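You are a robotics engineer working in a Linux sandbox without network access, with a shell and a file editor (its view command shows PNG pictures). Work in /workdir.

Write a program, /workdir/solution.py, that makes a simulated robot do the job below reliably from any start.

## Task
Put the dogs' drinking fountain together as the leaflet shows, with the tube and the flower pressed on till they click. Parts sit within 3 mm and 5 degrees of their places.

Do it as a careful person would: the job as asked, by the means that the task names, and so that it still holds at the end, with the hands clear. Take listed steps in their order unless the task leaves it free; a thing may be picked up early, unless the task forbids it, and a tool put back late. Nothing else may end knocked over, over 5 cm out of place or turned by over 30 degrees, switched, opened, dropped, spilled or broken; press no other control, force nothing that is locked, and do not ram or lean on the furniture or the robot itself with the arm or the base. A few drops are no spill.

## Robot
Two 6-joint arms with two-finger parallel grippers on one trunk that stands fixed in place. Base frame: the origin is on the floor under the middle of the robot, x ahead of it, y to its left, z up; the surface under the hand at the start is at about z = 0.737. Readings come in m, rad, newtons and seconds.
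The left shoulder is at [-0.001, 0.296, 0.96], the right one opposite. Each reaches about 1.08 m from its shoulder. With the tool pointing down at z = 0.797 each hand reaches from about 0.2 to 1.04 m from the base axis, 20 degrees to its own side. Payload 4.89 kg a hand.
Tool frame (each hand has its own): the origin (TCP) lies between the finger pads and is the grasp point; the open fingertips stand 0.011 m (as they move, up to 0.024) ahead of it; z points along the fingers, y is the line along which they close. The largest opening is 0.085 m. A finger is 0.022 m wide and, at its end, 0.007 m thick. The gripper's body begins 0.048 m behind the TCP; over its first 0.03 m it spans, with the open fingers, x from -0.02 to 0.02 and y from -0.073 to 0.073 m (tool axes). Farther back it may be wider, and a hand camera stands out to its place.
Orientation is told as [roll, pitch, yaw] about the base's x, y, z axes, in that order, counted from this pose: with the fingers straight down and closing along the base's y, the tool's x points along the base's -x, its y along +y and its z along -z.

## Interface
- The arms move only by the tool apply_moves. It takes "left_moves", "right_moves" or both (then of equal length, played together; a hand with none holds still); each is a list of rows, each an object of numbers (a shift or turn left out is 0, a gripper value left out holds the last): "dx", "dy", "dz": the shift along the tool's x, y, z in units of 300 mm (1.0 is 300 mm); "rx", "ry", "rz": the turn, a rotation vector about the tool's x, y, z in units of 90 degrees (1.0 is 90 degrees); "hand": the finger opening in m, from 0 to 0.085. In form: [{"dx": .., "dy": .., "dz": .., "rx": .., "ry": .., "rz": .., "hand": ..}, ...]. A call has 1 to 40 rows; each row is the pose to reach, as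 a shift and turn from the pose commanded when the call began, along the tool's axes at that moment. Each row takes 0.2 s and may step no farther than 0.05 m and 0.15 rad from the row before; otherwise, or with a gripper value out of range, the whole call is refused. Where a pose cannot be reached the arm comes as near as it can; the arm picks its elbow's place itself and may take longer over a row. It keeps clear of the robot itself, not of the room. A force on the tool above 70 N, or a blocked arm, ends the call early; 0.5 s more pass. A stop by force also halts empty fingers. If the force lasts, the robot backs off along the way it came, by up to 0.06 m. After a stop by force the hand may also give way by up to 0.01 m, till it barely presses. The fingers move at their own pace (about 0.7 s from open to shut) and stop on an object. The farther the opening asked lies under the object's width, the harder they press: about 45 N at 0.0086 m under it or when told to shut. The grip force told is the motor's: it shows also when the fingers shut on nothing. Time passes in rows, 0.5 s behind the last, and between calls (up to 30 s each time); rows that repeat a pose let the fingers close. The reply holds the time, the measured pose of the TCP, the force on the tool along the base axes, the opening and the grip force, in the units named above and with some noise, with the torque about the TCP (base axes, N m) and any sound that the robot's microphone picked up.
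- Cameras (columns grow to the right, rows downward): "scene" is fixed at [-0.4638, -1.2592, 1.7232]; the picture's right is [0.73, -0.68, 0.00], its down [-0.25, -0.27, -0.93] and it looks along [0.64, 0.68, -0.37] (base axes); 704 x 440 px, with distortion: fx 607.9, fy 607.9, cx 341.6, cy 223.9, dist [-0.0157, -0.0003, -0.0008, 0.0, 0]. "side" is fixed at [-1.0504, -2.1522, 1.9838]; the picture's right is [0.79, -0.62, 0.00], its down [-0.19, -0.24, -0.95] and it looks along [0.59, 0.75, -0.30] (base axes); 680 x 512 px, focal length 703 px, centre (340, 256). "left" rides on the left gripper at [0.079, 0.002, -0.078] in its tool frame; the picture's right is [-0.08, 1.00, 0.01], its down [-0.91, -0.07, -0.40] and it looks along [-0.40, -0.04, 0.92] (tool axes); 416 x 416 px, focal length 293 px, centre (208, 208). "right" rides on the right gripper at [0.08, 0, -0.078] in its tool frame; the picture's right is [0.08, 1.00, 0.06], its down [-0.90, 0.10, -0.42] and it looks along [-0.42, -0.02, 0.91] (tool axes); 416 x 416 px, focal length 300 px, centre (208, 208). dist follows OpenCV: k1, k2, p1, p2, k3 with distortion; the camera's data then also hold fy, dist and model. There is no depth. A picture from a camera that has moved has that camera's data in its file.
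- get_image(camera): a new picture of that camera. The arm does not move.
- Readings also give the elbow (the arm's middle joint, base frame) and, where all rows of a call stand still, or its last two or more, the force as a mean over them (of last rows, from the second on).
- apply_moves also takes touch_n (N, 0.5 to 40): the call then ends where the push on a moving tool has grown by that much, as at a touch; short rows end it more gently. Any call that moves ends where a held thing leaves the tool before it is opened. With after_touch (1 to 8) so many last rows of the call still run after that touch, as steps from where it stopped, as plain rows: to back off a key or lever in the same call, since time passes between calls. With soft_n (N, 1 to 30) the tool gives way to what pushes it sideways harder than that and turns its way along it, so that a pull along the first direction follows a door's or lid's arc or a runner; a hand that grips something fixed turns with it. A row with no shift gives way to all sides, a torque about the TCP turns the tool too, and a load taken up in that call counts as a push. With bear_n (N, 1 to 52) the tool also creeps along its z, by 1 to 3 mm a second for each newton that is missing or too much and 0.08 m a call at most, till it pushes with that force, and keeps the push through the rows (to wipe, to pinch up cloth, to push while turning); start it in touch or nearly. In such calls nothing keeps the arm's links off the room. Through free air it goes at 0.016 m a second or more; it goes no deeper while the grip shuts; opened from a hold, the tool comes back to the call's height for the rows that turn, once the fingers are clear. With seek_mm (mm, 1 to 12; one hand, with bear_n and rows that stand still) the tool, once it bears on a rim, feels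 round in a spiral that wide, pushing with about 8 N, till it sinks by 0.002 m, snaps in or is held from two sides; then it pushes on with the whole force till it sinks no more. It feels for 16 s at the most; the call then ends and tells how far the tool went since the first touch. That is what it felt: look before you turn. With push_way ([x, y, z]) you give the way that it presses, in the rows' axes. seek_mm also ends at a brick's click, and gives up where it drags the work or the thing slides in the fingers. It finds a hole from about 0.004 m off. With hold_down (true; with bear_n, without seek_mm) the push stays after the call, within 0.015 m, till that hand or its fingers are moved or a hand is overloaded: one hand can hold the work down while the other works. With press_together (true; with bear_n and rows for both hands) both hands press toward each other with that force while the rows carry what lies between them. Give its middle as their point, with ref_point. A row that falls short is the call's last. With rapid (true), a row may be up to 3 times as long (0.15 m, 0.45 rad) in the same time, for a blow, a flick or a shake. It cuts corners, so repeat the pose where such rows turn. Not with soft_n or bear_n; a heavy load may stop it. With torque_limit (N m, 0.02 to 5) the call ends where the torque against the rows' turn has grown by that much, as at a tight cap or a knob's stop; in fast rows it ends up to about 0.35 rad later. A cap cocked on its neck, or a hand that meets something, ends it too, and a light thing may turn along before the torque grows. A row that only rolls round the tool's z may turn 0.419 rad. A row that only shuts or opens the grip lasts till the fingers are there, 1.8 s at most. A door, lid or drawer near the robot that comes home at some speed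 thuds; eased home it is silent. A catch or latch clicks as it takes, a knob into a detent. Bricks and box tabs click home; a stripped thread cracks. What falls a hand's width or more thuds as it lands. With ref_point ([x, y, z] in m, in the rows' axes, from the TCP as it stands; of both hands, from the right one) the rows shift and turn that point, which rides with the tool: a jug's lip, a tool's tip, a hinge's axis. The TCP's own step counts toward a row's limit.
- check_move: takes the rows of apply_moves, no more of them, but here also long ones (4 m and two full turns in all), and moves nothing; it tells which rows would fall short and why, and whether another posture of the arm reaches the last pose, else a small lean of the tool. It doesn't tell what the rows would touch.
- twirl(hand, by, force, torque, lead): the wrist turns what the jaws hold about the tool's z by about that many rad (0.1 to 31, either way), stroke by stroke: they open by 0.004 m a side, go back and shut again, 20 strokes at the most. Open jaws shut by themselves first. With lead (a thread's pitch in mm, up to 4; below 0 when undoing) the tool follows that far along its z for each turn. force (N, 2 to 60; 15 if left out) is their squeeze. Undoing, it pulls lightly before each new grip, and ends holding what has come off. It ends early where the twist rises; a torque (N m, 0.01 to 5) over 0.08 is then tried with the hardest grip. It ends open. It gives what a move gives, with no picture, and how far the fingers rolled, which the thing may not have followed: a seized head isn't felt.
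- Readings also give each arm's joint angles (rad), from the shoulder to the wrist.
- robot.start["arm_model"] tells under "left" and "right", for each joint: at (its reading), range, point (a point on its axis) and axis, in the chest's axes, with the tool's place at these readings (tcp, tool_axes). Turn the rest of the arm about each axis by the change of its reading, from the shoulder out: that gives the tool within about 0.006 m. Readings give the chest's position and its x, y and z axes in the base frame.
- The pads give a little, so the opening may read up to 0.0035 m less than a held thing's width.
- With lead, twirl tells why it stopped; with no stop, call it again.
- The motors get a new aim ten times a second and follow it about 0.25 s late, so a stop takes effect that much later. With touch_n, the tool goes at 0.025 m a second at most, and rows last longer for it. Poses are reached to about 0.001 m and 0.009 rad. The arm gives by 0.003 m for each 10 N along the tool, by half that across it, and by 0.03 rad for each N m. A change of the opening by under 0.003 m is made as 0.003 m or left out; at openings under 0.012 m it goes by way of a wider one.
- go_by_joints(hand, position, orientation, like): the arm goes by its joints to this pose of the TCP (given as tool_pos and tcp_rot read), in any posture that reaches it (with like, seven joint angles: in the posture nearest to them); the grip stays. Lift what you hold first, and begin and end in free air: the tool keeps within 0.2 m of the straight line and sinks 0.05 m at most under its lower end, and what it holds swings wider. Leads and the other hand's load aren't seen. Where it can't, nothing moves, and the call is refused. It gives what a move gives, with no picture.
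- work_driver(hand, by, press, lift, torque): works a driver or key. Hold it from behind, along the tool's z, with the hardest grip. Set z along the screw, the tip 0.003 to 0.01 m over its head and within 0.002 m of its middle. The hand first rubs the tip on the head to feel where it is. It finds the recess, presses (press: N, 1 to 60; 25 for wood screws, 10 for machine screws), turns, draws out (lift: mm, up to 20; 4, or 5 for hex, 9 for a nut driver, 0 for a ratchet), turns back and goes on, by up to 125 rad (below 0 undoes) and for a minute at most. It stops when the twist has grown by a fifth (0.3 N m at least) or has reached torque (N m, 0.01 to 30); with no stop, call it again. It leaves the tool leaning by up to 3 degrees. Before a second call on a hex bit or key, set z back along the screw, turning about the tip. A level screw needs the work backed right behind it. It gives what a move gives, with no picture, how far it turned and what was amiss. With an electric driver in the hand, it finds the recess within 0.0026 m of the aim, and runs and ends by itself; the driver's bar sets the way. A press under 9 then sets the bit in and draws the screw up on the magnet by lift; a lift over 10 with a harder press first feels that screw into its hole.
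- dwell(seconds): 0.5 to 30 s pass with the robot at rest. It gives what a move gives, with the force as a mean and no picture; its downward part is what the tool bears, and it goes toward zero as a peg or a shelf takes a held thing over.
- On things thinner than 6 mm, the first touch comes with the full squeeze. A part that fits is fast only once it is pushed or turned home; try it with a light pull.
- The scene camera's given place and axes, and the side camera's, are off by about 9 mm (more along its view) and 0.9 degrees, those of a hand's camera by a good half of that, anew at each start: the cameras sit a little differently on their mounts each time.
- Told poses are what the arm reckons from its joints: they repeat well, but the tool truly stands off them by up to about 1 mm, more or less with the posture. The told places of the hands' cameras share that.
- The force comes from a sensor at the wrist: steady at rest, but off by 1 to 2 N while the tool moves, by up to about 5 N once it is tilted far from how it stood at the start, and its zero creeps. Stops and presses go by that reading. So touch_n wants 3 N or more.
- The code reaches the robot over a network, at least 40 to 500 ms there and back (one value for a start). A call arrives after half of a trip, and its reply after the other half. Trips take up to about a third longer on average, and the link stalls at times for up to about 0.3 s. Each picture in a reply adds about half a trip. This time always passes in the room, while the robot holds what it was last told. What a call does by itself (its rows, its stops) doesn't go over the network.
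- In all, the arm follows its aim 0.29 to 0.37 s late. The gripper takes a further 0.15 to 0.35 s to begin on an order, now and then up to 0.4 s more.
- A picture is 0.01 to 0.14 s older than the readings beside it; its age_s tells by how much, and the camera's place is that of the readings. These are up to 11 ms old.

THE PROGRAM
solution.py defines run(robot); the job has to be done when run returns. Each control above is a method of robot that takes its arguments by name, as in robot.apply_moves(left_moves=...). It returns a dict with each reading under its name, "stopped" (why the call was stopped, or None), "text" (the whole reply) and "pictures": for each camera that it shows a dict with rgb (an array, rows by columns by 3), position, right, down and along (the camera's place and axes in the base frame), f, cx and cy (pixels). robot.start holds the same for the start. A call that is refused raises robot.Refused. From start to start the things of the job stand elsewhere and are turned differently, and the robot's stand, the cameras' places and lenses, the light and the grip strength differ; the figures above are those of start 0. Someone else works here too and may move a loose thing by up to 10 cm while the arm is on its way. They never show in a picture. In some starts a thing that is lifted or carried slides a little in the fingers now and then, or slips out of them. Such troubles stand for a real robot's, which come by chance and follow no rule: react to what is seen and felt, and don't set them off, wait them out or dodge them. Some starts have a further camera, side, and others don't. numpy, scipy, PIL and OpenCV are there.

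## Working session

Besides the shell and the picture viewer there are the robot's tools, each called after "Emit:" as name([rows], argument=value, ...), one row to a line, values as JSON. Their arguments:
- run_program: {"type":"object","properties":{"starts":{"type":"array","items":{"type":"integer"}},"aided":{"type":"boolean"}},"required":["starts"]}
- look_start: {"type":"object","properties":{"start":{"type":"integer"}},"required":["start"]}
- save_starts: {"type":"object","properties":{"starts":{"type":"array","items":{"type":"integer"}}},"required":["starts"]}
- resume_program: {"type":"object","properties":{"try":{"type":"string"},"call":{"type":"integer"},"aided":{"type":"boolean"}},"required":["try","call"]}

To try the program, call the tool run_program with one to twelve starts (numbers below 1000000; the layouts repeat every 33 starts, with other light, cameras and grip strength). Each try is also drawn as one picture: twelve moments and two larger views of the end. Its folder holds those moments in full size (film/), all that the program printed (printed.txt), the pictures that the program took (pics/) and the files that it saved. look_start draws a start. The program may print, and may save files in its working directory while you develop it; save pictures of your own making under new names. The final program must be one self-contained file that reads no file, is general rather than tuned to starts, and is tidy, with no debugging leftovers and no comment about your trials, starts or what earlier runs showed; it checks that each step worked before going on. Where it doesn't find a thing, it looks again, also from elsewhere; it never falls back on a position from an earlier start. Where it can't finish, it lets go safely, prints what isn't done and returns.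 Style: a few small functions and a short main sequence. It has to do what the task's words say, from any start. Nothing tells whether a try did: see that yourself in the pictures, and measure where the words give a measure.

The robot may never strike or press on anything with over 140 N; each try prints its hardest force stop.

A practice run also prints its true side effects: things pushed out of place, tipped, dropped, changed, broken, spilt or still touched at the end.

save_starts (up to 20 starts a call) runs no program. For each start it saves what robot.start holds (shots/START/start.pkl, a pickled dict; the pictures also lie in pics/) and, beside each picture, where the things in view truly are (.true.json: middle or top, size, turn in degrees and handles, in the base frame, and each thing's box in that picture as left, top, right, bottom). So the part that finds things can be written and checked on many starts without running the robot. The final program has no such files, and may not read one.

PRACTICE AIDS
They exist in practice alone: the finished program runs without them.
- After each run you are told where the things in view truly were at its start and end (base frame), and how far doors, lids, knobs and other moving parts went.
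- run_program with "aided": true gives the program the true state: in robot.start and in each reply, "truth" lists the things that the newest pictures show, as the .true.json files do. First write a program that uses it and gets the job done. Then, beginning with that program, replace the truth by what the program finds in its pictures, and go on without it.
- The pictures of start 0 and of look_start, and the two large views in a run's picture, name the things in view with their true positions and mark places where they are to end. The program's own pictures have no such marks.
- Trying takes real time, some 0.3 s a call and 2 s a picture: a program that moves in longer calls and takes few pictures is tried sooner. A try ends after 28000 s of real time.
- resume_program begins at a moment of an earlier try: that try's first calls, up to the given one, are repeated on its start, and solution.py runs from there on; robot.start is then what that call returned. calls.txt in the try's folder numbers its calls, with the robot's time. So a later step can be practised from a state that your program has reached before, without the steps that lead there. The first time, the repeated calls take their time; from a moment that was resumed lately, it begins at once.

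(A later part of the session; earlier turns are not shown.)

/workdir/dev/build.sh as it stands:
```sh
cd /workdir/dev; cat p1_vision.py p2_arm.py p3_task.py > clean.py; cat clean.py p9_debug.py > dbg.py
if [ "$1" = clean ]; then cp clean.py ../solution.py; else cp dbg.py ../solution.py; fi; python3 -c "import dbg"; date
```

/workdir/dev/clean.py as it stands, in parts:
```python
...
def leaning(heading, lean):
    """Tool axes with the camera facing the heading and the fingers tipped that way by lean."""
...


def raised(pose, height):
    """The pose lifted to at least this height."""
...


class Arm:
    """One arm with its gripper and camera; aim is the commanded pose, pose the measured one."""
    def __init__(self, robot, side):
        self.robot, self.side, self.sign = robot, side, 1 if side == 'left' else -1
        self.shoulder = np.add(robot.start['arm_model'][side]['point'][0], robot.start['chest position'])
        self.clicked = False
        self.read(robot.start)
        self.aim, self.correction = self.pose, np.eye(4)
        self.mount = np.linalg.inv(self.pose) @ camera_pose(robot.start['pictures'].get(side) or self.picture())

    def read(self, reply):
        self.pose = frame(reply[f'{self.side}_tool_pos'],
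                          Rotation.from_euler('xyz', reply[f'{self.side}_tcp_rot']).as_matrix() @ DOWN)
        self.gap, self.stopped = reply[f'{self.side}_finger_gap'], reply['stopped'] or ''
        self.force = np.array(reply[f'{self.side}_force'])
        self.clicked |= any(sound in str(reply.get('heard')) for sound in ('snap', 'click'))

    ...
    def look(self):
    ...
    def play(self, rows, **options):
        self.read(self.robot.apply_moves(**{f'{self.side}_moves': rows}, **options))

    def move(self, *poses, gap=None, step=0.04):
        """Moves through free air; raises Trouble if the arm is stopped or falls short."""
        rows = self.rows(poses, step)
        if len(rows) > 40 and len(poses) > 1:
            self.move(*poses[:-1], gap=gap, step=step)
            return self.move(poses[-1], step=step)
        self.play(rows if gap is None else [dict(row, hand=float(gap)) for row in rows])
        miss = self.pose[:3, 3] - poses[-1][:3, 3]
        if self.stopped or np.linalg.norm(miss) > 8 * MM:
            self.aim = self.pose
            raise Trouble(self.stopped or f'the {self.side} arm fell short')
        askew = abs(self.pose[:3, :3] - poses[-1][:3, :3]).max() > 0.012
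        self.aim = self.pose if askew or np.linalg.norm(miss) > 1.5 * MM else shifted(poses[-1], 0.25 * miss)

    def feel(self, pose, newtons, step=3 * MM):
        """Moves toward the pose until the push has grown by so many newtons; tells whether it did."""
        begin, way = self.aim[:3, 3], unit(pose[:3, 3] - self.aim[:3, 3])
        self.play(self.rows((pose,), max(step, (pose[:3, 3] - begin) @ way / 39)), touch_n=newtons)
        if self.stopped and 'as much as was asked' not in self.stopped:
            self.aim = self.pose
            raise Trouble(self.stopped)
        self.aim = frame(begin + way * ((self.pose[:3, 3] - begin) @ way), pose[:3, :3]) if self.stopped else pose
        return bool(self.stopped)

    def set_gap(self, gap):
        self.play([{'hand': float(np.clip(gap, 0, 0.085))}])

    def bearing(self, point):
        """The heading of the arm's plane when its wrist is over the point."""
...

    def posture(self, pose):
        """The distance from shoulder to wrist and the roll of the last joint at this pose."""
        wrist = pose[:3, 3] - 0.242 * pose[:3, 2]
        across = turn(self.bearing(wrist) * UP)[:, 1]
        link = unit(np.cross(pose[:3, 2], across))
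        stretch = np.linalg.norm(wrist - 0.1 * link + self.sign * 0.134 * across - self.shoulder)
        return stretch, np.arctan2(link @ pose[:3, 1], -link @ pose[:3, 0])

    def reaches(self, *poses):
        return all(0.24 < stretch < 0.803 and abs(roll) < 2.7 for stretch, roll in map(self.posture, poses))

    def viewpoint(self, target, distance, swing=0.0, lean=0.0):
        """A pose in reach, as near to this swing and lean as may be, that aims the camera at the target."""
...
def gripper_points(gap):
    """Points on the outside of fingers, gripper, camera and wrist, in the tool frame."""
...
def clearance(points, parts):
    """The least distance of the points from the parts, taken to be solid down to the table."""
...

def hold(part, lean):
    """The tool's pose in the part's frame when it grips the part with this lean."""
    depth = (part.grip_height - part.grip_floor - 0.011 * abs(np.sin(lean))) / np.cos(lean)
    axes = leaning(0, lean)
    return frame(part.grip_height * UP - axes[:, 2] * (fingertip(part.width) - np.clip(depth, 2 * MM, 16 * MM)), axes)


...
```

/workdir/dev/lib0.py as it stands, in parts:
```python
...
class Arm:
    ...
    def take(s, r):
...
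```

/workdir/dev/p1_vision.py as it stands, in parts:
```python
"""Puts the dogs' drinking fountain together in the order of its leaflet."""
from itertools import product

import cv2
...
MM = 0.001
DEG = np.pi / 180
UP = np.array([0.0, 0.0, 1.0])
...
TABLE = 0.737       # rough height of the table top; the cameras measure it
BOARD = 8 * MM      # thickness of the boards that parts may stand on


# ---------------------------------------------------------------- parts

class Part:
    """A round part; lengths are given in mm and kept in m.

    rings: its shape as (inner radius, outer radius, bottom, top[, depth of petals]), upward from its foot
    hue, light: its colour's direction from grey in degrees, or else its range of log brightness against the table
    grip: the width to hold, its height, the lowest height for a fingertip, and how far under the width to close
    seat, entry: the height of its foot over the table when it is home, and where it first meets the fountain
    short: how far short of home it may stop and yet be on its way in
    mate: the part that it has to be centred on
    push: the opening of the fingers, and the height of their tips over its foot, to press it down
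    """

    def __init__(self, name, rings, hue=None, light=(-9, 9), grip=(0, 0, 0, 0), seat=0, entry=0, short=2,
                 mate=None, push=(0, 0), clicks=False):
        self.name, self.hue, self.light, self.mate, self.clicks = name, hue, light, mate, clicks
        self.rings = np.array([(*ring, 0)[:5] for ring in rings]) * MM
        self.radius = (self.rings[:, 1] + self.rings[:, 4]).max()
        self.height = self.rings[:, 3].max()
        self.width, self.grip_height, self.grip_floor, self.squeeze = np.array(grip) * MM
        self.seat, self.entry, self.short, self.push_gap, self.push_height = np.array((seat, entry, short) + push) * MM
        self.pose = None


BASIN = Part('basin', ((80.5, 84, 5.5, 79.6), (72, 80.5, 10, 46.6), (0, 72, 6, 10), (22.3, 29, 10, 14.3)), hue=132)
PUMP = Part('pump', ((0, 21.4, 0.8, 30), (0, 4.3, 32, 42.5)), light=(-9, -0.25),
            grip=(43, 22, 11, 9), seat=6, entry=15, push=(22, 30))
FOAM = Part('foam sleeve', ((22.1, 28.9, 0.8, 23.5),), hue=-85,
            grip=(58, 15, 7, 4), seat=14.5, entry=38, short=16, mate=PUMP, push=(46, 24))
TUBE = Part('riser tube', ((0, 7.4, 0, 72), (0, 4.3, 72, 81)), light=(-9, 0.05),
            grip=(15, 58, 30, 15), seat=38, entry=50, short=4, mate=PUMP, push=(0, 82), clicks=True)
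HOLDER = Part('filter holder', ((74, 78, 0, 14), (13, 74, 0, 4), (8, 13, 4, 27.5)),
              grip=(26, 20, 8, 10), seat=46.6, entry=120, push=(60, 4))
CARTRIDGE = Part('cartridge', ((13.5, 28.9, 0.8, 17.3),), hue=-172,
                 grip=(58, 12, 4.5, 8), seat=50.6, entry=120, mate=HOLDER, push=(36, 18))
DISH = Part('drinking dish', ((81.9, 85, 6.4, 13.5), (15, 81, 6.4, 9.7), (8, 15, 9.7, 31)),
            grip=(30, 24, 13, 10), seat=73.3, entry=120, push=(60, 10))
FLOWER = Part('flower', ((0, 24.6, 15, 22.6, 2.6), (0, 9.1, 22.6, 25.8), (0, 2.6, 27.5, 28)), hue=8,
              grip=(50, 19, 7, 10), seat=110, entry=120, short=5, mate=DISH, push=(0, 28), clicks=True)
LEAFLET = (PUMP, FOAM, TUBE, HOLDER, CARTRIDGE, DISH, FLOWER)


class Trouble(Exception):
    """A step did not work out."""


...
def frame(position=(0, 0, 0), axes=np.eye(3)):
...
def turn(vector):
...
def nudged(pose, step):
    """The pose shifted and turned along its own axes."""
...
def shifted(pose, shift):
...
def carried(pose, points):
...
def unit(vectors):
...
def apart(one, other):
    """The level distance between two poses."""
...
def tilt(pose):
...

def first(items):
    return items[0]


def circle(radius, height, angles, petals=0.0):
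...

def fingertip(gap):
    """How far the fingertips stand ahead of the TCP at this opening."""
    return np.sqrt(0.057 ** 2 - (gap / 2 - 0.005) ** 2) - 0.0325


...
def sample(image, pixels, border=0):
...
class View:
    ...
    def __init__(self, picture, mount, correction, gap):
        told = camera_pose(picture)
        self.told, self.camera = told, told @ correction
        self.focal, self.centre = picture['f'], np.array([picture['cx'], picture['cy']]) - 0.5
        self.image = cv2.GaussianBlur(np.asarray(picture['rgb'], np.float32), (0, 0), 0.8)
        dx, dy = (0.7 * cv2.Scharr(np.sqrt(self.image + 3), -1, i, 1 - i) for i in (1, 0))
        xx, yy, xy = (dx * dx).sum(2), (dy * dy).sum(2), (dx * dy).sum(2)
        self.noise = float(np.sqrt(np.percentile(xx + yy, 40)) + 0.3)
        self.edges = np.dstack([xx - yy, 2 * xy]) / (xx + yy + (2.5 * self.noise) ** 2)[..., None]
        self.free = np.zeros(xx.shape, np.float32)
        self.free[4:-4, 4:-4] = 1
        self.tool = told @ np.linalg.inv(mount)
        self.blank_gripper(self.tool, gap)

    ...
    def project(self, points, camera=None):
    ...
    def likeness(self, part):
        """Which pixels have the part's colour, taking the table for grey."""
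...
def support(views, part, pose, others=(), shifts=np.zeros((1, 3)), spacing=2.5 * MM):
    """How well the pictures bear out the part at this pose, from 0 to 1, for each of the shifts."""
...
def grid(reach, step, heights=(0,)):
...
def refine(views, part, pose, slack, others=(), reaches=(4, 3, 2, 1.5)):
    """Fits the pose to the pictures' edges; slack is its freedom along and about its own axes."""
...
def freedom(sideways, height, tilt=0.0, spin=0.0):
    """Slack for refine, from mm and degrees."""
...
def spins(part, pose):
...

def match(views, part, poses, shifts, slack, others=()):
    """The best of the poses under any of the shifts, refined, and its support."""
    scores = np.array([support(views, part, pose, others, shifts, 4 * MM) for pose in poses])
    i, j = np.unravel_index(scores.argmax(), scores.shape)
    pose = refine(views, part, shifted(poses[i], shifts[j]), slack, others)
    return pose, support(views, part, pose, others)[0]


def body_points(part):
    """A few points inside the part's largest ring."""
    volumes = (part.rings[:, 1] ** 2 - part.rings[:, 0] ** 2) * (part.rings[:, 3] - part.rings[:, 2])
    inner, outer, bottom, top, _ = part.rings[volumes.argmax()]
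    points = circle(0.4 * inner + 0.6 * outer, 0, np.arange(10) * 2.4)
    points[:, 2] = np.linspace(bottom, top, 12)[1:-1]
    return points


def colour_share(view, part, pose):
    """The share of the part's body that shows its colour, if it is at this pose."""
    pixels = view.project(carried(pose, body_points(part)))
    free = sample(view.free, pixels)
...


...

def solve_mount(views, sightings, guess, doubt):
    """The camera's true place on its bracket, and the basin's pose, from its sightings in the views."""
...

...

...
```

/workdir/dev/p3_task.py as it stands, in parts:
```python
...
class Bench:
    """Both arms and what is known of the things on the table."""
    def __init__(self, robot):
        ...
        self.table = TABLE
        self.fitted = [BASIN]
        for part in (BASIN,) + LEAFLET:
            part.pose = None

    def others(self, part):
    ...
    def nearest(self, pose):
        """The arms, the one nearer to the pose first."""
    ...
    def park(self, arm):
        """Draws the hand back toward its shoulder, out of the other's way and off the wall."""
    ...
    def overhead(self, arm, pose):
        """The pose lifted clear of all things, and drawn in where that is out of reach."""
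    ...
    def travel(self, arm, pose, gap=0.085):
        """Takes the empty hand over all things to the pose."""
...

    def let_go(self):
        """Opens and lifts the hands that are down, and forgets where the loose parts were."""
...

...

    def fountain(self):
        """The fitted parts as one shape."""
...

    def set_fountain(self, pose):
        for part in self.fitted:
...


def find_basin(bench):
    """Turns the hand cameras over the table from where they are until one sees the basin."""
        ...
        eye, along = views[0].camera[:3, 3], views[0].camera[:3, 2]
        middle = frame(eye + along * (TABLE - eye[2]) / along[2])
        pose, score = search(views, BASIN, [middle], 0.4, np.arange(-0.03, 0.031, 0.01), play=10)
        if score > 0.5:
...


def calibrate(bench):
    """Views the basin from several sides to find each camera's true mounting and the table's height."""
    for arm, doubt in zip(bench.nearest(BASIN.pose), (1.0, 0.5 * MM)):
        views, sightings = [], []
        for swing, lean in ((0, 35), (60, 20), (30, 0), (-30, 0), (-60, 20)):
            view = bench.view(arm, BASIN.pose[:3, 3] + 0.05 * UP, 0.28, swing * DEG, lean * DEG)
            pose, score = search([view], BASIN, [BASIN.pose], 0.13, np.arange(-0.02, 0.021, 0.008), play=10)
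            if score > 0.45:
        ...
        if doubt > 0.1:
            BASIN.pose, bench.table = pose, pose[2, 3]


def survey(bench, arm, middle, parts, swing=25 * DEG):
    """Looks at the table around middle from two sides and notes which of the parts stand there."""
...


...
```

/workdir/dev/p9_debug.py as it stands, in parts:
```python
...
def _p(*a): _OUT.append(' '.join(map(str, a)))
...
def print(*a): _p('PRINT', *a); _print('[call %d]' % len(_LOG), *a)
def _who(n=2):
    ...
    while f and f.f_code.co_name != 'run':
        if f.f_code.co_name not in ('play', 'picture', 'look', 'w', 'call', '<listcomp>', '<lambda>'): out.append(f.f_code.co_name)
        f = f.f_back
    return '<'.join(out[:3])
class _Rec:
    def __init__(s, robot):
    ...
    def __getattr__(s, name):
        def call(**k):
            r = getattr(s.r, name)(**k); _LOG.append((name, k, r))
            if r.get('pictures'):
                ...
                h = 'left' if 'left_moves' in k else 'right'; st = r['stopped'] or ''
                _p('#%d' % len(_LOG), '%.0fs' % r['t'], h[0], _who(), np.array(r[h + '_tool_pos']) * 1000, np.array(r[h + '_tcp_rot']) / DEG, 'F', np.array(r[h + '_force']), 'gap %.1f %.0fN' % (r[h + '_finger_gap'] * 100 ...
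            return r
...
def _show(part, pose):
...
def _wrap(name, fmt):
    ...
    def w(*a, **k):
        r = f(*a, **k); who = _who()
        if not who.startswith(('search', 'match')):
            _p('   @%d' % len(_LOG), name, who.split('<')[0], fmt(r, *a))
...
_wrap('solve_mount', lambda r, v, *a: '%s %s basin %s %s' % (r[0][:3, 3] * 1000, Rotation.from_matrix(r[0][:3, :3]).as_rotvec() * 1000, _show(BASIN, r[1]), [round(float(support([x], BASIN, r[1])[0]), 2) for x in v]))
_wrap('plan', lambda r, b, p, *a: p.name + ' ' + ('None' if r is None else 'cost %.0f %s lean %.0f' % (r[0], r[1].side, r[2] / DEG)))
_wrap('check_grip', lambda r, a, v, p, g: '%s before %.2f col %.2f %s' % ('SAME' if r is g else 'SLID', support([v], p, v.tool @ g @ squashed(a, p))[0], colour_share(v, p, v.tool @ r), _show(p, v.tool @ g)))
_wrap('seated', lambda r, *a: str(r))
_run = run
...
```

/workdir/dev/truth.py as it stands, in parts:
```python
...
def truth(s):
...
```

View /workdir/dev/m.png

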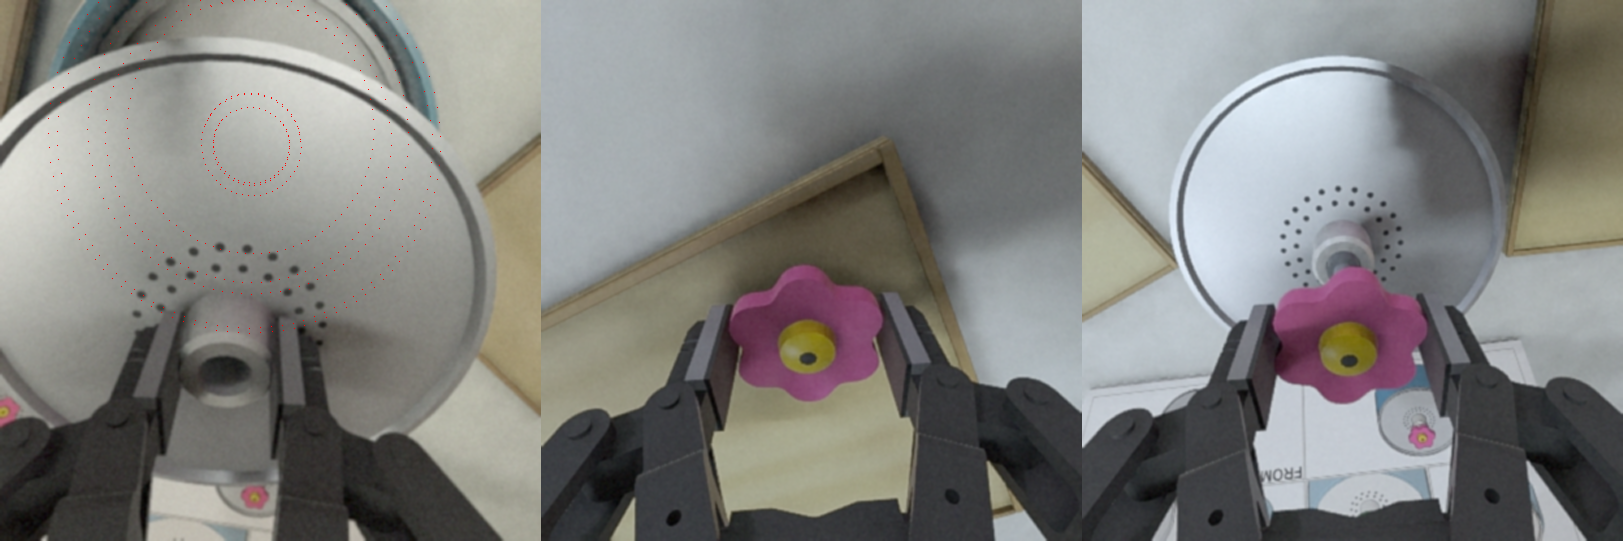

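```bash
cd /workdir/dev; cp p3_task.py p3_v1.bak; python3 - <<'E'
s=open('p1_vision.py').read()
a=s.index('class Part:'); b=s.index('class Trouble')
s=s[:a]+'''class Part:
    """A round part; lengths are given in mm and kept in m.

    rings: its shape as (inner radius, outer radius, bottom, top[, depth of petals]), upward from its foot
    hue, light: its colour's direction from grey in degrees, or else its range of log brightness against the table
    sure: the support from the pictures at which there is no need to search on
    grip: the width to hold, its height, the lowest height for a fingertip, and how far under the width to close
    seat, entry: the height of its foot over the table when it is home, and where it first meets the fountain
    short: how far short of home it may stop and yet be on its way in
    mate: the part that it has to be centred on
    push: the opening of the fingers, and the height of their tips over its foot, to press it down
    """

    def __init__(self, name, rings, hue=None, light=(-9, 9), sure=0.66, grip=(0, 0, 0, 0), seat=0, entry=0, short=2,
                 mate=None, push=(0, 0), clicks=False):
        self.name, self.hue, self.light, self.sure, self.mate, self.clicks = name, hue, light, sure, mate, clicks
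        self.rings = np.array([(*ring, 0)[:5] for ring in rings]) * MM
        self.radius = (self.rings[:, 1] + self.rings[:, 4]).max()
        self.height, self.wide = self.rings[:, 3].max(), self.radius > 0.05
        self.width, self.grip_height, self.grip_floor, self.squeeze = np.array(grip) * MM
        self.seat, self.entry, self.short, self.push_gap, self.push_height = np.array((seat, entry, short) + push) * MM
        self.pose, self.astray, self.clicked = None, False, False


BASIN = Part('basin', ((80.5, 84, 5.5, 79.6), (72, 80.5, 10, 46.6), (0, 72, 6, 10), (22.3, 29, 10, 14.3)), hue=132)
PUMP = Part('pump', ((0, 21.4, 0.8, 30), (0, 4.3, 32, 42.5)), light=(-9, -0.25), sure=0.58,
            grip=(43, 22, 11, 9), seat=6, entry=15, push=(22, 31))
FOAM = Part('foam sleeve', ((22.1, 28.9, 0.8, 23.5),), hue=-85,
            grip=(58, 15, 5, 4), seat=14.5, entry=38, short=14, mate=PUMP, push=(46, 24))
TUBE = Part('riser tube', ((0, 7.4, 0, 72), (0, 4.3, 72, 81)), light=(-9, 0.05), sure=0.48,
            grip=(15, 58, 30, 15), seat=38, entry=50, short=4, mate=PUMP, push=(0, 82), clicks=True)
HOLDER = Part('filter holder', ((74, 78, 0, 14), (13, 74, 0, 4), (8, 13, 4, 27.5)),
              grip=(26, 20, 7, 10), seat=46.6, entry=120, mate=TUBE, push=(60, 4))
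CARTRIDGE = Part('cartridge', ((13.5, 28.9, 0.8, 17.3),), hue=-172,
                 grip=(58, 12, 4.5, 10), seat=50.6, entry=120, mate=HOLDER, push=(36, 18))
DISH = Part('drinking dish', ((81.9, 85, 6.4, 13.5), (15, 81, 6.4, 9.7), (8, 15, 9.7, 31)),
            grip=(30, 24, 12.5, 11), seat=73.3, entry=120, mate=TUBE, push=(60, 10))
FLOWER = Part('flower', ((0, 7.4, 0, 15), (0, 24.6, 15, 22.6, 2.6), (0, 9.1, 22.6, 25.8), (0, 2.6, 27.5, 28)), hue=8,
              sure=0.6, grip=(53, 19, 5, 12), seat=110, entry=120, short=5, mate=DISH, push=(0, 28), clicks=True)
LEAFLET = (PUMP, FOAM, TUBE, HOLDER, CARTRIDGE, DISH, FLOWER)


'''+s[b:]
s=s.replace('''def first(items):
    return items[0]
''','''def best(finds):
    """Of pairs of pose and score, the one with the highest score."""
    return max(finds, key=lambda find: find[1], default=(None, 0))
''')
s=s.replace("from itertools import product\n","from collections import namedtuple\nfrom itertools import product\n")
s=s.replace('''def fingertip(gap)''','''def skin(part):
    """Points on the outside of the part."""
    return np.vstack([circle(outer, height, np.arange(0, 2 * np.pi, np.pi / (4 + outer // 0.01)))
                      for _, outer, bottom, top, _ in part.rings
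                      for height in np.linspace(bottom, top, 2 + int((top - bottom) / 0.015))])


def fingertip(gap)''')
a=s.index('def match(views'); b=s.index('def body_points')
s=s[:a]+'''def match(views, part, poses, shifts, slack, others=(), tries=3):
    """The part's best pose near any of the poses under any of the shifts, and its support."""
    scores = np.array([support(views, part, pose, others, shifts, 4 * MM) for pose in poses])
    fits = [refine(views, part, shifted(poses[i], shifts[j]), slack, others)
            for i, j in zip(*np.unravel_index(np.argsort(-scores, None)[:tries], scores.shape))]
    return best((pose, support(views, part, pose, others)[0]) for pose in fits)


def settle(views, part, pose, others):
    """Like match, for a part that may lie askew and is only roughly at this pose."""
    pose = refine(views, part, pose, freedom(8, 8, 12), others, (8, 6, 4, 3))
    return match(views, part, spins(part, pose), np.zeros((1, 3)), freedom(5, 5, 8, 20), others, 2)


'''+s[b:]
a=s.index('def colour_share'); b=s.index('def solve_mount')
s=s[:a]+'''def colour_share(views, part, pose, shifts=np.zeros((1, 3))):
    """The share of the part's body that shows its colour if it is at this pose, for each of the shifts."""
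    like = seen = 0
    for view in views:
        pixels = view.project(carried(pose, body_points(part)) + shifts[:, None])
        free = sample(view.free, pixels)
        like, seen = like + (sample(view.likeness(part), pixels) * free).sum(1), seen + free.sum(1)
    return like / (seen + 1.5)


def search(views, part, middle, reach, heights, others=(), play=0.3):
    """The likeliest upright pose of the part near middle, and its support; play is the heights' doubt in mm."""
    tile, finds = grid(0.045, 0.003, heights), []
    for corner in middle + grid(np.ceil(reach / 0.09 - 0.5) * 0.09, 0.09):
        shifts = tile[colour_share(views, part, frame(corner), tile) > 0.6]
        if len(shifts):
            scores = support(views, part, frame(corner), others, shifts, 7 * MM)
            finds.append((frame(corner + shifts[scores.argmax()]), scores.max()))
    return best(match(views, part, spins(part, pose), grid(0.003, 0.0015), freedom(5, play, 0, 20), others, 1)
                for pose, _ in sorted(finds, key=lambda find: -find[1])[:8])


def relief(spots, parts):
    """The height of the table, or of the upright parts on it, at the spots."""
    heights = spots[:, 2]
    for part in parts:
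        radii = np.linalg.norm(spots[:, :2] - part.pose[:2, 3], axis=1)
        for inner, outer, _, top, _ in part.rings:
            heights = np.maximum(heights, (part.pose[2, 3] + top) * ((radii > inner - MM) & (radii < outer + MM)))
    return np.float32(heights)


def landings(part, spots, step, others):
    """For attitudes all round: the part's pose, and the shifts that rest it on what lies at each spot of a grid."""
    ground = relief(spots, others).reshape(round(len(spots) ** 0.5), -1).T.copy()
    for slope in np.arange(0, 61 if part.wide else 181, 10 if part.wide else 15) * DEG:
        for heading in np.linspace(0, 2 * np.pi, int(1.01 + 35 * np.sin(slope)), endpoint=False):
            axes = turn(heading * UP) @ turn((0, slope, 0))
            pose = frame(-axes[:, 2] * part.height / 2, axes)
            points = carried(pose, skin(part))
            heights = (sample(ground, (spots[:, None] - spots[0] + points)[..., :2] / step) - points[:, 2]).max(1)
            for level in spots[0, 2] + np.array([0, BOARD]):
                yield pose, np.c_[spots[:, :2], np.maximum(heights, level - points[:, 2].min())]


def hunt(views, part, middle, others):
    """The likeliest pose near middle of a part that may have fallen any way up, and its support."""
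    spots = middle + grid(0.2, 4 * MM)
    scores, poses, finds = np.zeros(len(spots)), np.zeros((len(spots), 4, 4)), []
    for pose, shifts in landings(part, spots, 4 * MM, others):
        likely = np.flatnonzero(colour_share(views, part, pose, shifts) > 0.4)
        if len(likely):
            new = support(views, part, shifted(pose, middle), (), shifts[likely] - middle, 7 * MM)
            better = likely[new > scores[likely]]
            scores[likely] = np.maximum(scores[likely], new)
            poses[better] = pose
            poses[better, :3, 3] += shifts[better]
    while len(finds) < 40 and scores.max() > 0.05:
        top = scores.argmax()
        pose, score = settle(views, part, poses[top], others)
        finds.append((pose, score * (colour_share(views, part, pose)[0] > 0.35)))
        scores[np.linalg.norm(spots - spots[top], axis=1) < 9 * MM] = 0
    return best(finds)


'''+s[b:]
s=s.replace('''        self.tool = told @ np.linalg.inv(mount)
''','''        self.tool, self.likeness = told @ np.linalg.inv(mount), cache(self.likeness)
''').replace("from itertools import","from functools import cache\nfrom itertools import")
open('p1_vision.py','w').write(s)

s=open('p2_arm.py').read()
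s=s.replace("        self.clicked = False\n","        self.clicks = 0\n")
s=s.replace('''        self.force = np.array(reply[f'{self.side}_force'])
        self.clicked |= any(''','''        self.clicks += any(''')
s=s.replace('''        self.read(self.robot.apply_moves(**{f'{self.side}_moves': rows}, **options))
''','''        try:
            self.read(self.robot.apply_moves(**{f'{self.side}_moves': rows}, **options))
        except self.robot.Refused as refusal:
            raise Trouble(f'a move was refused: {refusal}') from None
''')
s=s.replace('''        rows = self.rows(poses, step)
        if len(rows) > 40''','''        rows, before = self.rows(poses, step), self.gap
        if len(rows) > 40''')
s=s.replace('''            self.aim = self.pose
            raise Trouble(self.stopped or f'the {self.side} arm fell short')''','''            self.aim = self.pose
            if 'left the tool' in self.stopped and self.gap > before - 3 * MM:  # a soft thing may only have shifted
                return self.move(*poses, gap=gap, step=step)
            raise Trouble(self.stopped or f'the {self.side} arm fell short')''')
s=s.replace('''until the push has grown by so many newtons; tells whether it did."""''','''until the push has grown by so many newtons or what is held gives way."""''')
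s=s.replace("if self.stopped and 'as much as was asked' not in self.stopped:","if self.stopped and not any(reason in self.stopped for reason in ('as was asked', 'left the tool')):")
s=s.replace("        return bool(self.stopped)\n","")
s=s.replace('''        self.play([{'hand': float(np.clip(gap, 0, 0.085))}])
''','''        for _ in range(3):
            self.play([{'hand': float(np.clip(gap, 0, 0.085))}])
            if not self.stopped:
                return
            self.aim = self.pose
''')
a=s.index('    def posture'); b=s.index('    def reaches')
s=s[:a]+'''    def wrist(self, pose):
        """The places of the three wrist joints at this pose, from the hand inward."""
        last = pose[:3, 3] - 0.242 * pose[:3, 2]
        heading = self.bearing(last)
        across = np.array([-np.sin(heading), np.cos(heading), 0])
        middle = last - 0.1 * unit(np.cross(pose[:3, 2], across))
        return np.array([last, middle, middle + self.sign * 0.134 * across])

    def posture(self, pose):
        """The distance from shoulder to wrist and the roll of the last joint at this pose."""
        last, middle, inner = self.wrist(pose)
        x, y, _ = (last - middle) @ pose[:3, :3]
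        return np.linalg.norm(inner - self.shoulder), np.arctan2(y, -x)

'''+s[b:]
a=s.index('def hold(')
s=s[:a]+'''def hold(part, lean, depth):
    """The tool's pose in the part's frame when it grips with this lean, its tips at most depth past the grip."""
    if abs(lean) < 50 * DEG:
        depth = min(depth, (part.grip_height - part.grip_floor - 0.011 * abs(np.sin(lean))) / np.cos(lean))
    axes = leaning(0, lean)
    return frame(part.grip_height * UP - axes[:, 2] * (fingertip(part.width) - depth), axes)


def backed(pose, distance):
    """The tool pose drawn back along the fingers."""
    return shifted(pose, -distance * pose[:3, 2])
'''
open('p2_arm.py','w').write(s)

s=open('p3_task.py').read()
s=s.replace('''        self.fitted = [BASIN]
        for part in (BASIN,) + LEAFLET:
            part.pose = None
''','''        self.fitted, self.failed_grasps = [BASIN], []
        for part in (BASIN,) + LEAFLET:
            part.pose, part.astray, part.clicked = None, False, False
''')
a=s.index('    def let_go'); b=s.index('    def fountain')
s=s[:a]+'''    def let_go(self, arm):
        """Eases off, opens the fingers a little and lifts the hand clear."""
        if arm.aim[2, 3] < arm.pose[2, 3] - MM:
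            arm.move(raised(arm.aim, arm.pose[2, 3]))
        arm.set_gap(arm.gap + 12 * MM)
        arm.move(self.overhead(arm, shifted(arm.aim, 0.04 * UP)), step=0.025)

    def view(self, arm, target, distance, swing=0.0, lean=0.0):
        self.travel(arm, arm.viewpoint(target, distance, swing, lean))
        return arm.look()

    def views(self, target, distance, swings):
        """Pictures of the target by the nearer hand from several sides, given in degrees."""
        arm = self.nearest(frame(target))[0]
        return [self.view(arm, target, distance, swing * DEG, 15 * DEG * bool(swing)) for swing in swings]

    def places(self):
        """Points on the table, beside and before the basin, around which to look for parts."""
        return BASIN.pose[:3, 3] + [(0, 0.2, 0), (-0.07, -0.27, 0), (-0.2, -0.25, 0), (-0.17, 0, 0), (-0.15, 0.2, 0)]

'''+s[b:]
s=s.replace('''        middle = frame(eye + along * (TABLE - eye[2]) / along[2])
        pose, score = search(views, BASIN, [middle],''','''        middle = eye + along * (TABLE - eye[2]) / along[2]
        pose, score = search(views, BASIN, middle,''')
s=s.replace("search([view], BASIN, [BASIN.pose],","search([view], BASIN, BASIN.pose[:3, 3],")
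s=s.replace('''    """Views the basin from several sides to find each camera's true mounting and the table's height."""
''','''    """Views the basin from several sides to find each camera's true mounting and the table's height."""
    find_basin(bench)
''').replace('''            BASIN.pose, bench.table = pose, pose[2, 3]
''','''            BASIN.pose, bench.table = pose, pose[2, 3]
    return True
''')
s=s[:s.index('def survey(')]+'''def survey(bench):
    """Looks over the table and notes where the loose parts stand."""
    scores = dict.fromkeys(LEAFLET, 0.42)
    for middle in bench.places():
        doubtful = [part for part in LEAFLET if scores[part] < part.sure]
        views = bench.views(middle, 0.42, (-25, 25)) if doubtful else []
        finds = [(part, *search(views, part, middle, 0.3, (0, BOARD), [BASIN])) for part in doubtful]
        for part, pose, score in sorted(finds, key=lambda find: -find[2]):
            if score > scores[part] and all(apart(pose, other.pose) > 0.03 for other in bench.others(part)):
                part.pose, scores[part] = pose, score


def relocate(bench, part):
    """Searches for a part that was moved or has fallen, beginning where it was last."""
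    last = [] if part.pose is None else [np.r_[part.pose[:2, 3], bench.table]]
    finds, others = [], bench.others(part)
    for middle in [*last, BASIN.pose[:3, 3], *bench.places()]:
        views = bench.views(middle, 0.36, (-45, 0, 45))
        finds.append(search(views, part, middle, 0.22, (0, BOARD), others))
        if best(finds)[1] < part.sure + 0.04:
            finds.append(hunt(views, part, middle, others))
        if best(finds)[1] >= part.sure:
            break
    if best(finds)[1] < 0.6 * part.sure:
        raise Trouble(f'the {part.name} was not found')
    part.pose, part.astray = best(finds)[0], False


def sight(bench, views, part):
    """Updates a loose part's pose from close views."""
    others, finds = bench.others(part), []
    if tilt(part.pose) < 10 * DEG:
        levels = bench.table - part.pose[2, 3] + np.array([0, BOARD])
        finds.append(match(views, part, spins(part, frame(part.pose[:3, 3])), grid(0.012, 0.0015, levels),
                           freedom(5, 0.1, 0, 20), others))
    askew, score = settle(views, part, part.pose, others)
    pose, score = best(finds + [(askew, score - 0.08 * len(finds))])
    if score < 0.65 * part.sure:
        raise Trouble(f'the {part.name} is not where it was')
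    part.pose = pose


def sight_fountain(bench, view, cover=(), doubt=0.0):
    """Updates the fountain's pose from a view in which parts may cover it, if it is off by more than doubt."""
    shape = bench.fountain()
    pose, score = match([view], shape, [shape.pose], grid(0.009, 0.0015), freedom(5, 0.02), cover)
    if score < 0.3:
        pose, score = match([view], shape, [shape.pose], grid(0.12, 0.003), freedom(5, 0.02), cover)
        if score < 0.45:
            raise Trouble('the basin is not where it was')
    if apart(pose, shape.pose) > doubt:
        for part in bench.fitted:
            part.pose = frame((*pose[:2, 3], bench.table + part.seat))


def sight_seat(bench, view, part):
    """Where the part's foot has to go: on the axis of its mate, as this view shows it."""
    sight_fountain(bench, view, [part])
    centre = BASIN.pose
    if part.mate:
        centre = refine([view], part.mate, part.mate.pose, freedom(1, 0.02), bench.others(part.mate), (2.5, 2, 1.5))
    return np.r_[centre[:2, 3], bench.table + part.seat]


def squashed(arm, part):
    """How the grip flattens the part, in the part's frame."""
    return np.diag([1, min(1, (arm.gap + MM) / part.width) if part is FOAM else 1, 1, 1])


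def check_grip(bench, arm, view, part, grip):
    """The held part's pose in the tool frame, measured anew since it may have slid in the fingers."""
    pose, flat, pivot = view.tool @ grip, squashed(arm, part), frame(part.grip_height * UP)
    spin = 5 * (part is FLOWER)
    swung = [pose @ nudged(pivot, (0, 0, 0, 0, angle * DEG, 0)) @ np.linalg.inv(pivot) @ flat
             for angle in range(-24, 25, 3)]
    slid, score = match([view], part, swung, grid(0.018, 0.001) @ pose[:3, [0, 2, 1]].T, freedom(2, 2, 3, spin),
                        bench.fitted, 10)
    still = match([view], part, [pose @ flat], np.zeros((1, 3)), freedom(0.2, 0.2, 0.2, spin), bench.fitted)
    pose, score = best([still, (slid, score - 0.07)])
    if arm.gap < part.width - 6 * MM or score < 0.2 or part.hue and colour_share([view], part, pose)[0] < 0.3:
        raise Trouble(f'the {part.name} has slipped')
    part.pose = pose @ np.linalg.inv(flat)
    part.pose[:3, :3] = Rotation.from_matrix(part.pose[:3, :3]).as_matrix()
    return np.linalg.inv(view.tool) @ part.pose


def seated(bench, part):
    """Looks at the part on the fountain and tells whether it is home."""
    arm = min(bench.arms, key=lambda arm: apart(arm.pose, BASIN.pose))
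    view = bench.view(arm, BASIN.pose[:3, 3] + (part.seat + part.height) * UP, 0.24)
    if part is not DISH:
        sight_fountain(bench, view, [part])
    poses, others = spins(part, shifted(BASIN.pose, part.seat * UP)), bench.others(part)
    home, score = match([view], part, poses, grid(0.001, 0.001), freedom(1, 0.5, 1, 20), others)
    proud, rival = match([view], part, poses, grid(0.004, 0.002, np.arange(0.004, 0.04, 0.003)),
                         freedom(3, 3, 3, 20), others)
    part.pose = home if score > 0.8 * rival else proud
    return max(score, rival) > 0.65 * part.sure and near_seat(part, 2.5 * MM, 4 * DEG)


def near_seat(part, height, angle):
    """Whether the part is on the fountain's axis, and no higher over its seat and no more tilted than this."""
    over = part.pose[2, 3] - BASIN.pose[2, 3] - part.seat
    return apart(part.pose, BASIN.pose) < 3 * MM and over < height and tilt(part.pose) < angle


# ---------------------------------------------------------------- planning

# The arm takes the part at the pose start, with the fingers opened to gap and the tool at grasp in the part's frame.
Route = namedtuple('Route', 'cost arm gap grasp start goal')


def cheapest(options):
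    return min((option for option in options if option), key=lambda option: option[0], default=None)


def room(bench, arm, part, tool, gap):
    """How far the hand and wrist stay from the table and from the things other than the part."""
    wrist = arm.wrist(tool)
    if (wrist[0, :2] > np.maximum(tool[:2, 3] + 0.06, BASIN.pose[:2, 3] + (0.08, 0.3))).any():
        return 0.0  # the leaflet and the wall are there
    points = np.vstack([carried(tool, gripper_points(gap)), wrist - 0.09 * UP])
    return min(clearance(points, bench.others(part)), 2 * (points[:, 2].min() - bench.table))


def stances(bench, arm, part, pose, gap, grasp, beyond):
    """Costs and poses, spun about the part's axis, of the ways to have the part in this grasp at this pose."""
    for spin in range(0, 360, 60 if part is FLOWER else 15):
        spun = nudged(pose, (0, 0, 0, 0, 0, spin * DEG))
        tool = spun @ grasp
        slant = 180 - tilt(tool) / DEG
        above = shifted(tool, (carry_height(bench, part, pose) - pose[2, 3]) * UP)
        if slant < 72 and arm.reaches(tool, above, shifted(above, beyond * spun[:3, 0])):
            spare = min(room(bench, arm, part, backed(tool, distance), gap) for distance in (0, 0.02, 0.04))
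            failures = sum(apart(tool, failed) < 0.02 and abs(tool[:3, 1] @ failed[:3, 1]) > 0.8
                           for failed in bench.failed_grasps)
            if spare > 1.5 * MM:
                roll = abs(arm.posture(tool)[1]) / DEG
                yield slant ** 2 / 30 + roll / 6 + 3 * max(0, 8 - spare / MM) + 25 * failures, spun


def plan(bench, part, goal, leans, beyond=0.0):
    """The cheapest route that brings the part to the goal pose, with a deep and wide grip if there is one."""
    for depth, margin in np.array(((16, 18), (8, 12), (4, 8), (0, 8), (-3, 8))) * MM:
        routes, gap = [], part.width + margin
        for arm, lean in product(bench.arms, leans):
            grasp = hold(part, lean * DEG, depth)
            start = cheapest(stances(bench, arm, part, part.pose, gap, grasp, 0))
            end = start and cheapest(stances(bench, arm, part, goal, gap, grasp, beyond))
            if end:
                cost = start[0] + end[0] + 50 * np.linalg.norm(part.pose[:3, 3] - arm.shoulder) - depth / MM
                routes.append(Route(cost, arm, gap, grasp, start[1], end[1]))
        if routes:
            return cheapest(routes)


def choose_route(bench, part):
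    """A route to the seat or, where that is awkward, to a free spot from which the part is easier to take."""
    upright = tilt(part.pose) < 10 * DEG
    direct = plan(bench, part, shifted(BASIN.pose, part.seat * UP), range(0 if upright else -20, 26, 5),
                  OVERSHOOT * part.wide)
    leans = range(0, 41, 5) if upright else range(-40, 41, 10) if part.wide else range(-150, 151, 15)
    spot = free_spot(bench, part)
    for slope, heading in [(0, 0)] + list(product(() if upright or part.wide else (55, 90), (0, 90, -90))):
        goal = frame(spot, turn(heading * DEG * UP) @ turn((0, -slope * DEG, 0)))
        relay = plan(bench, part, shifted(goal, (spot[2] - carried(goal, skin(part))[:, 2].min()) * UP), leans)
        if direct or relay:
            route = cheapest([direct, relay and relay._replace(cost=relay.cost + 35)])
            return route, route is direct
    raise Trouble(f'the {part.name} cannot be reached')


def carry_height(bench, part, pose):
    """The height for the part's foot at which it clears all things, tilted as at this pose."""
    sag = part.radius * np.sin(tilt(pose)) + part.height * max(0, -pose[2, 2])
    return max(bench.table + (0.135 if TUBE in bench.fitted else 0.11) + sag, pose[2, 3])


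def free_spot(bench, part):
    """A clear place on the table before the basin, which both hands reach."""
    def space(spot):
        return min([0.045] + [apart(frame(spot), other.pose) - other.radius - max(part.radius, part.height)
                              for other in bench.others(part) if other not in bench.fitted])

    return max(BASIN.pose[:3, 3] + circle(0.185, 0, (180 + np.array([0, -15, 15, -30, 30, -45, 45])) * DEG), key=space)


# ---------------------------------------------------------------- handling

def pick(bench, part, route):
    """Grips the part, watching it on the way down, and returns its pose in the tool frame."""
    def tool(distance=0.0):
        spun = [nudged(part.pose, (0, 0, 0, 0, 0, spin * DEG)) for spin in range(0, 360, 60 if part is FLOWER else 1)]
        part.pose = max(spun, key=lambda pose: pose[:3, 0] @ route.start[:3, 0])
        return backed(part.pose @ route.grasp, distance)

    arm, views, clear = route.arm, [], part.height - part.grip_height + 0.035
    bench.travel(arm, tool(0.1), route.gap)
    for distance in (clear, clear - 0.005):
        views.append(arm.look())
        sight(bench, views[-1:], part)
        sight(bench, views, part)
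        arm.move(tool(distance))
    arm.feel(tool(), 5, 4 * MM)
    if np.linalg.norm(arm.pose[:3, 3] - tool()[:3, 3]) < 4 * MM:
        arm.set_gap(part.width - part.squeeze)
    if abs(arm.gap - part.width) > 6 * MM:
        bench.failed_grasps.append(tool())
        raise Trouble(f'the fingers missed the {part.name}')
    view, flat, loose = arm.look(), squashed(arm, part), tilt(part.pose) > DEG
    slack = freedom(2, 0.1 + 2 * loose, 3 * loose, 10 * (part is FLOWER))
    pose, _ = match([view], part, [part.pose @ flat], grid(0.002, 0.001), slack, bench.others(part))
    return np.linalg.inv(view.tool) @ pose @ np.linalg.inv(flat)


def carry(bench, arm, part, goal, grip):
    """Lifts the held part and takes it over the goal; returns a view from there and the grip that it shows."""
    try:
        for pose, step in ((arm.aim @ grip, 0.02), (goal, 0.03)):
            arm.move(raised(pose, carry_height(bench, part, pose)) @ np.linalg.inv(grip), step=step)
    finally:
        part.pose = arm.pose @ grip
    view = arm.look()
    return view, check_grip(bench, arm, view, part, grip)


def set_down(bench, arm, part, goal, grip):
    """Carries the held part to the goal on the table and lets go."""
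    _, grip = carry(bench, arm, part, goal, grip)
    tool, part.pose = goal @ np.linalg.inv(grip), goal
    arm.move(shifted(tool, 0.04 * UP), step=0.02)
    arm.feel(shifted(tool, -3 * MM * UP), 4)
    bench.let_go(arm)


def lower(bench, arm, part, goal, grip):
    """Lowers the held part to the goal, trying a little to each side where it catches."""
    angles = np.arange(6) * 2.4
    for i, aside in enumerate(np.vstack([np.zeros((2, 3)), circle(1.2 * MM, 0, angles), circle(2.2 * MM, 0, angles)])):
        home = shifted(goal, aside) @ np.linalg.inv(grip)
        if aside.any():
            arm.move(raised(home, arm.pose[2, 3] + 1.5 * MM))
        arm.feel(shifted(home, -3 * MM * UP), 6 if i else 4, 2.5 * MM)
        if (arm.pose @ grip)[2, 3] > goal[2, 3] + part.short and i % 4 == 1:
            grip = check_grip(bench, arm, arm.look(), part, grip)
        if (arm.pose @ grip)[2, 3] < goal[2, 3] + part.short:
            return
    raise Trouble(f'the {part.name} does not go down')


def insert(bench, arm, part, goal, grip):
    """Carries the held part over the fountain, lines it up, lowers it home and lets go."""
    def tool(height):
        pose = raised(goal, bench.table + height) @ np.linalg.inv(grip)
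        if room(bench, arm, part, goal @ np.linalg.inv(grip), arm.gap) <= 0:
            raise Trouble(f'the {part.name} sits askew in the fingers')
        return pose

    view, grip = carry(bench, arm, part, shifted(goal, OVERSHOOT * part.wide * goal[:3, 0]), grip)
    if part.wide:
        sight_fountain(bench, view, [part], doubt=6 * MM)
    if not part.wide or apart(goal, BASIN.pose) > 4 * MM:
        goal = frame(sight_seat(bench, view, part), goal[:3, :3])
    if part.entry < 0.08:
        arm.move(tool(0.11), tool(part.entry + 0.02), step=0.02)
        view = arm.look()
        grip = check_grip(bench, arm, view, part, grip)
        goal = frame(sight_seat(bench, view, part), goal[:3, :3])
        if apart(goal, part.pose) > 0.02:
            raise Trouble('the basin has moved')
    arm.move(tool(part.entry + 0.008))
    clicks = arm.clicks
    lower(bench, arm, part, goal, grip)
    if part.clicks:
        arm.feel(shifted(arm.aim, -0.017 * UP), 28, MM)
    part.pose = goal
    bench.let_go(arm)
    part.clicked = arm.clicks > clicks


def bring(bench, part):
    """Moves the part one leg of its way; tells whether that led to its seat."""
    route, to_seat = choose_route(bench, part)
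    arm, goal = route.arm, route.goal
    if to_seat and part.wide:  # in the hand it would hide its seat
        bench.travel(arm, raised(goal, bench.table + 0.14) @ route.grasp)
        goal = frame(sight_seat(bench, arm.look(), part), goal[:3, :3])
    grip = pick(bench, part, route)
    origin = arm.pose @ grip
    try:
        (insert if to_seat else set_down)(bench, arm, part, goal, grip)
    except Trouble as trouble:
        if abs(arm.gap - part.width) > 6 * MM:
            raise
        print(f'Trouble: {trouble}; putting the {part.name} back')
        set_down(bench, arm, part, origin, grip)
        raise Trouble(f'the {part.name} has to be taken anew') from None
    part.astray = tilt(goal) > 10 * DEG
    return to_seat


def push_home(bench, part):
    """Presses on the part from above with the fingertips: lightly, or till it clicks."""
    top = BASIN.pose[:3, 3] + (part.seat + part.push_height) * UP
    for lean, arm in product(np.arange(0, 41, 5) * DEG, bench.nearest(BASIN.pose)):
        axes = leaning(arm.bearing(top), lean)
        tool = frame(top - axes @ (min(lean / 10, 0.01), 0, fingertip(part.push_gap)), axes)
        if arm.reaches(shifted(tool, 0.04 * UP)):
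            break
    bench.travel(arm, shifted(tool, 0.04 * UP), part.push_gap)
    tool = shifted(tool, (sight_seat(bench, arm.look(), part) - top) * (1, 1, 0))
    arm.move(shifted(tool, 0.035 * UP))
    clicks = arm.clicks
    arm.feel(shifted(tool, -0.01 * UP), 10)
    for step in (MM, 3 * MM):
        if part.clicks and not part.clicked and arm.clicks == clicks:
            arm.feel(shifted(tool, -0.035 * UP), 40, step)
    arm.move(bench.overhead(arm, shifted(arm.aim, 0.04 * UP)))
    part.clicked |= arm.clicks > clicks


def fit(bench, part):
    """One go at bringing the part home; tells whether it is there."""
    def done():
        return seated(bench, part) and (part.clicked or not part.clicks)

    if part.astray or part.pose is None:
        sight_fountain(bench, bench.views(BASIN.pose[:3, 3], 0.42, (0,))[0])
        relocate(bench, part)
    part.astray = True
    if not near_seat(part, 4 * MM, 5 * DEG) and not bring(bench, part):
        return False
    if done():
        return True
    if near_seat(part, part.short + 6 * MM, 12 * DEG):
        push_home(bench, part)
        if done():
            return True
    part.astray = True
    raise Trouble(f'the {part.name} did not go home')


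def persist(bench, step, *details):
    """Repeats a step until it has worked, freeing the hands after each trouble."""
    for _ in range(10):
        try:
            if step(bench, *details):
                return
        except Trouble as trouble:
            print('Trouble:', trouble)
            for arm in bench.arms:
                if arm.pose[2, 3] < bench.table + 0.18:
                    bench.let_go(arm)
    raise Trouble('a step failed again and again')


def run(robot):
    bench = Bench(robot)
    try:
        persist(bench, calibrate)
        survey(bench)
        for part in LEAFLET:
            persist(bench, fit, part)
            bench.fitted.append(part)
        for arm in bench.arms:
            bench.park(arm)
    except Trouble as trouble:
        print('Stopped:', trouble)
    missing = [part.name for part in LEAFLET if part not in bench.fitted]
    print('Not fitted: ' + ', '.join(missing) if missing else 'The fountain is complete.')
'''
a=s.index('    def set_fountain'); b=s.index('def find_basin')
s=s[:a].rstrip()+'\n\n\n'+s[b:]
open('p3_task.py','w').write(s)
s=open('p1_vision.py').read()
s=s.replace("may stand on\n","may stand on\nOVERSHOOT = 0.03    # how far past the fountain a wide part is held, so that the camera sees the basin's rim\n",1)
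open('p1_vision.py','w').write(s)

s=open('p9_debug.py').read()
s=s.replace("('search', 'match')):","('search', 'match', 'hunt', 'settle')):").replace("'<listcomp>',","'<listcomp>', '<genexpr>', 'best',")
a=s.index("_wrap('plan'"); b=s.index("_wrap('seated'")
s=s[:a]+'''_wrap('hunt', lambda r, v, p, *a: '%s %.2f %s' % (p.name, r[1], _show(p, r[0])))
_wrap('settle', lambda r, v, p, *a: '%s %.2f %s' % (p.name, r[1], _show(p, r[0])))
_wrap('choose_route', lambda r, b, p, *a: p.name + ' %s cost %.0f %s lean %.0f gap %.0f goal tilt %.0f' % ('direct' if r[1] else 'relay', r[0].cost, r[0].arm.side, np.arctan2(r[0].grasp[0, 2], -r[0].grasp[2, 2]) / DEG, r[0].gap * 1000, tilt(r[0].goal) / DEG))
_wrap('check_grip', lambda r, b, a, v, p, g: '%s col %.2f %s' % ('SLID' if abs(r - g)[:3, 3].max() > .001 else 'SAME', colour_share([v], p, v.tool @ r)[0], _show(p, v.tool @ r)))
'''+s[b:]
s=s.replace('''            r = getattr(s.r, name)(**k);''','''            if name == 'apply_moves' and _DROPS and _who().startswith('move<carry'): _force_drop(k)
            r = getattr(s.r, name)(**k);''')
s=s.replace('class _Rec:','''_DROPS = {}
def _force_drop(k):
    f = _sys._getframe()
    while f.f_code.co_name != 'carry': f = f.f_back
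    part = f.f_locals['part']
    if f.f_locals['step'] == 0.03 and part.name in _DROPS:
        rows = list(k.values())[0]; n = int(_DROPS.pop(part.name) * len(rows)); _p('FORCED DROP', part.name, n, len(rows))
        rows[:] = rows[:max(n - 1, 0)] + [dict(r, hand=part.width + .01) for r in rows[max(n - 1, 0):n + 1] + [rows[min(n, len(rows) - 1)]] * 4]
        _LATE.append(part)
_LATE = []
_move = Arm.move
def move(self, *a, **k):
    try: _move(self, *a, **k)
    finally:
        if _LATE: _LATE.clear(); self.aim = self.pose; raise Trouble('forced drop')
Arm.move = move
class _Rec:''').replace("_who().startswith('move<carry')","_who().startswith('move<move<carry')").replace("h[0], _who(),","h[0], _who().replace('move<move', 'move'),")
open('p9_debug.py','w').write(s)
E
sh build.sh; cat > t4.py <<'E'
from clean import *
from truth import *
import types,sys,time
PARTS={'fountain basin':BASIN,'fountain pump':PUMP,'foam sleeve':FOAM,'riser tube':TUBE,'filter holder':HOLDER,'carbon cartridge':CARTRIDGE,'drinking dish':DISH,'flower spout':FLOWER}
def tpose(t): return frame(t['centre'][:2]+t['foot_top_z'][:1],turn([0,0,t['yaw']*DEG]))
def setup(s):
    b=Bench(types.SimpleNamespace(start=start(s))); T=truth(s)
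    for n,p in PARTS.items(): p.pose=tpose(T[n])
    b.table=BASIN.pose[2,3]; return b
def legs(b,p):
    line=''
    for _ in range(4):
        try: r,home=choose_route(b,p)
        except Trouble: return line+' NONE'
        line+=' %s%d'%(r.arm.side[0],round(np.arctan2(r.grasp[0,2],-r.grasp[2,2])/DEG))+('' if r.gap>p.width+.017 else 'g%d'%round((r.gap-p.width)*1000))+('' if home else '>%d'%round(tilt(r.goal)/DEG))
        p.pose=r.goal
        if home: return line
    return line+' LOOP'
if __name__=='__main__':
  for s in (0,1,5,6,8,16,19,29,32):
    b=setup(s); line=''
    for p in LEAFLET:
        line+=' | '+p.name[-4:]+legs(b,p); b.fitted.append(p)
    print(s,line)
E
time python3 t4.py
```

```text
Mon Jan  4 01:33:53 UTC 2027
0  | pump r0 | eeve l0>0 r0 | tube r0 | lder r25 | idge r0 | dish r0 | ower r0
1  | pump r0 | eeve l0>0 r0 | tube r0 | lder r0 | idge r0 | dish r20 | ower r0
5  | pump r5 | eeve l0>0 r0 | tube r0 | lder r0 | idge r0 | dish l25 | ower r0
6  | pump l0 | eeve l0 | tube r0>0 l0 | lder l10 | idge l10 | dish l0 | ower l0
8  | pump r10 | eeve l0>0 r5 | tube r5 | lder r10 | idge r5 | dish l20>0 r10 | ower r5
16  | pump r5 | eeve l0>0 r0 | tube r0 | lder r5 | idge r0 | dish l10>0 r5 | ower r0
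19  | pump l0 | eeve l0 | tube r15>0 l0 | lder l0 | idge l0 | dish l10 | ower l0
29  | pump r0 | eeve l10>0 r0 | tube r0 | lder r20 | idge r0 | dish r0 | ower r0
32  | pump r5 | eeve r0 | tube r0 | lder r20 | idge r0 | dish r0 | ower r0
real	0m50.992s
user	0m50.789s
sys	0m0.089s
```

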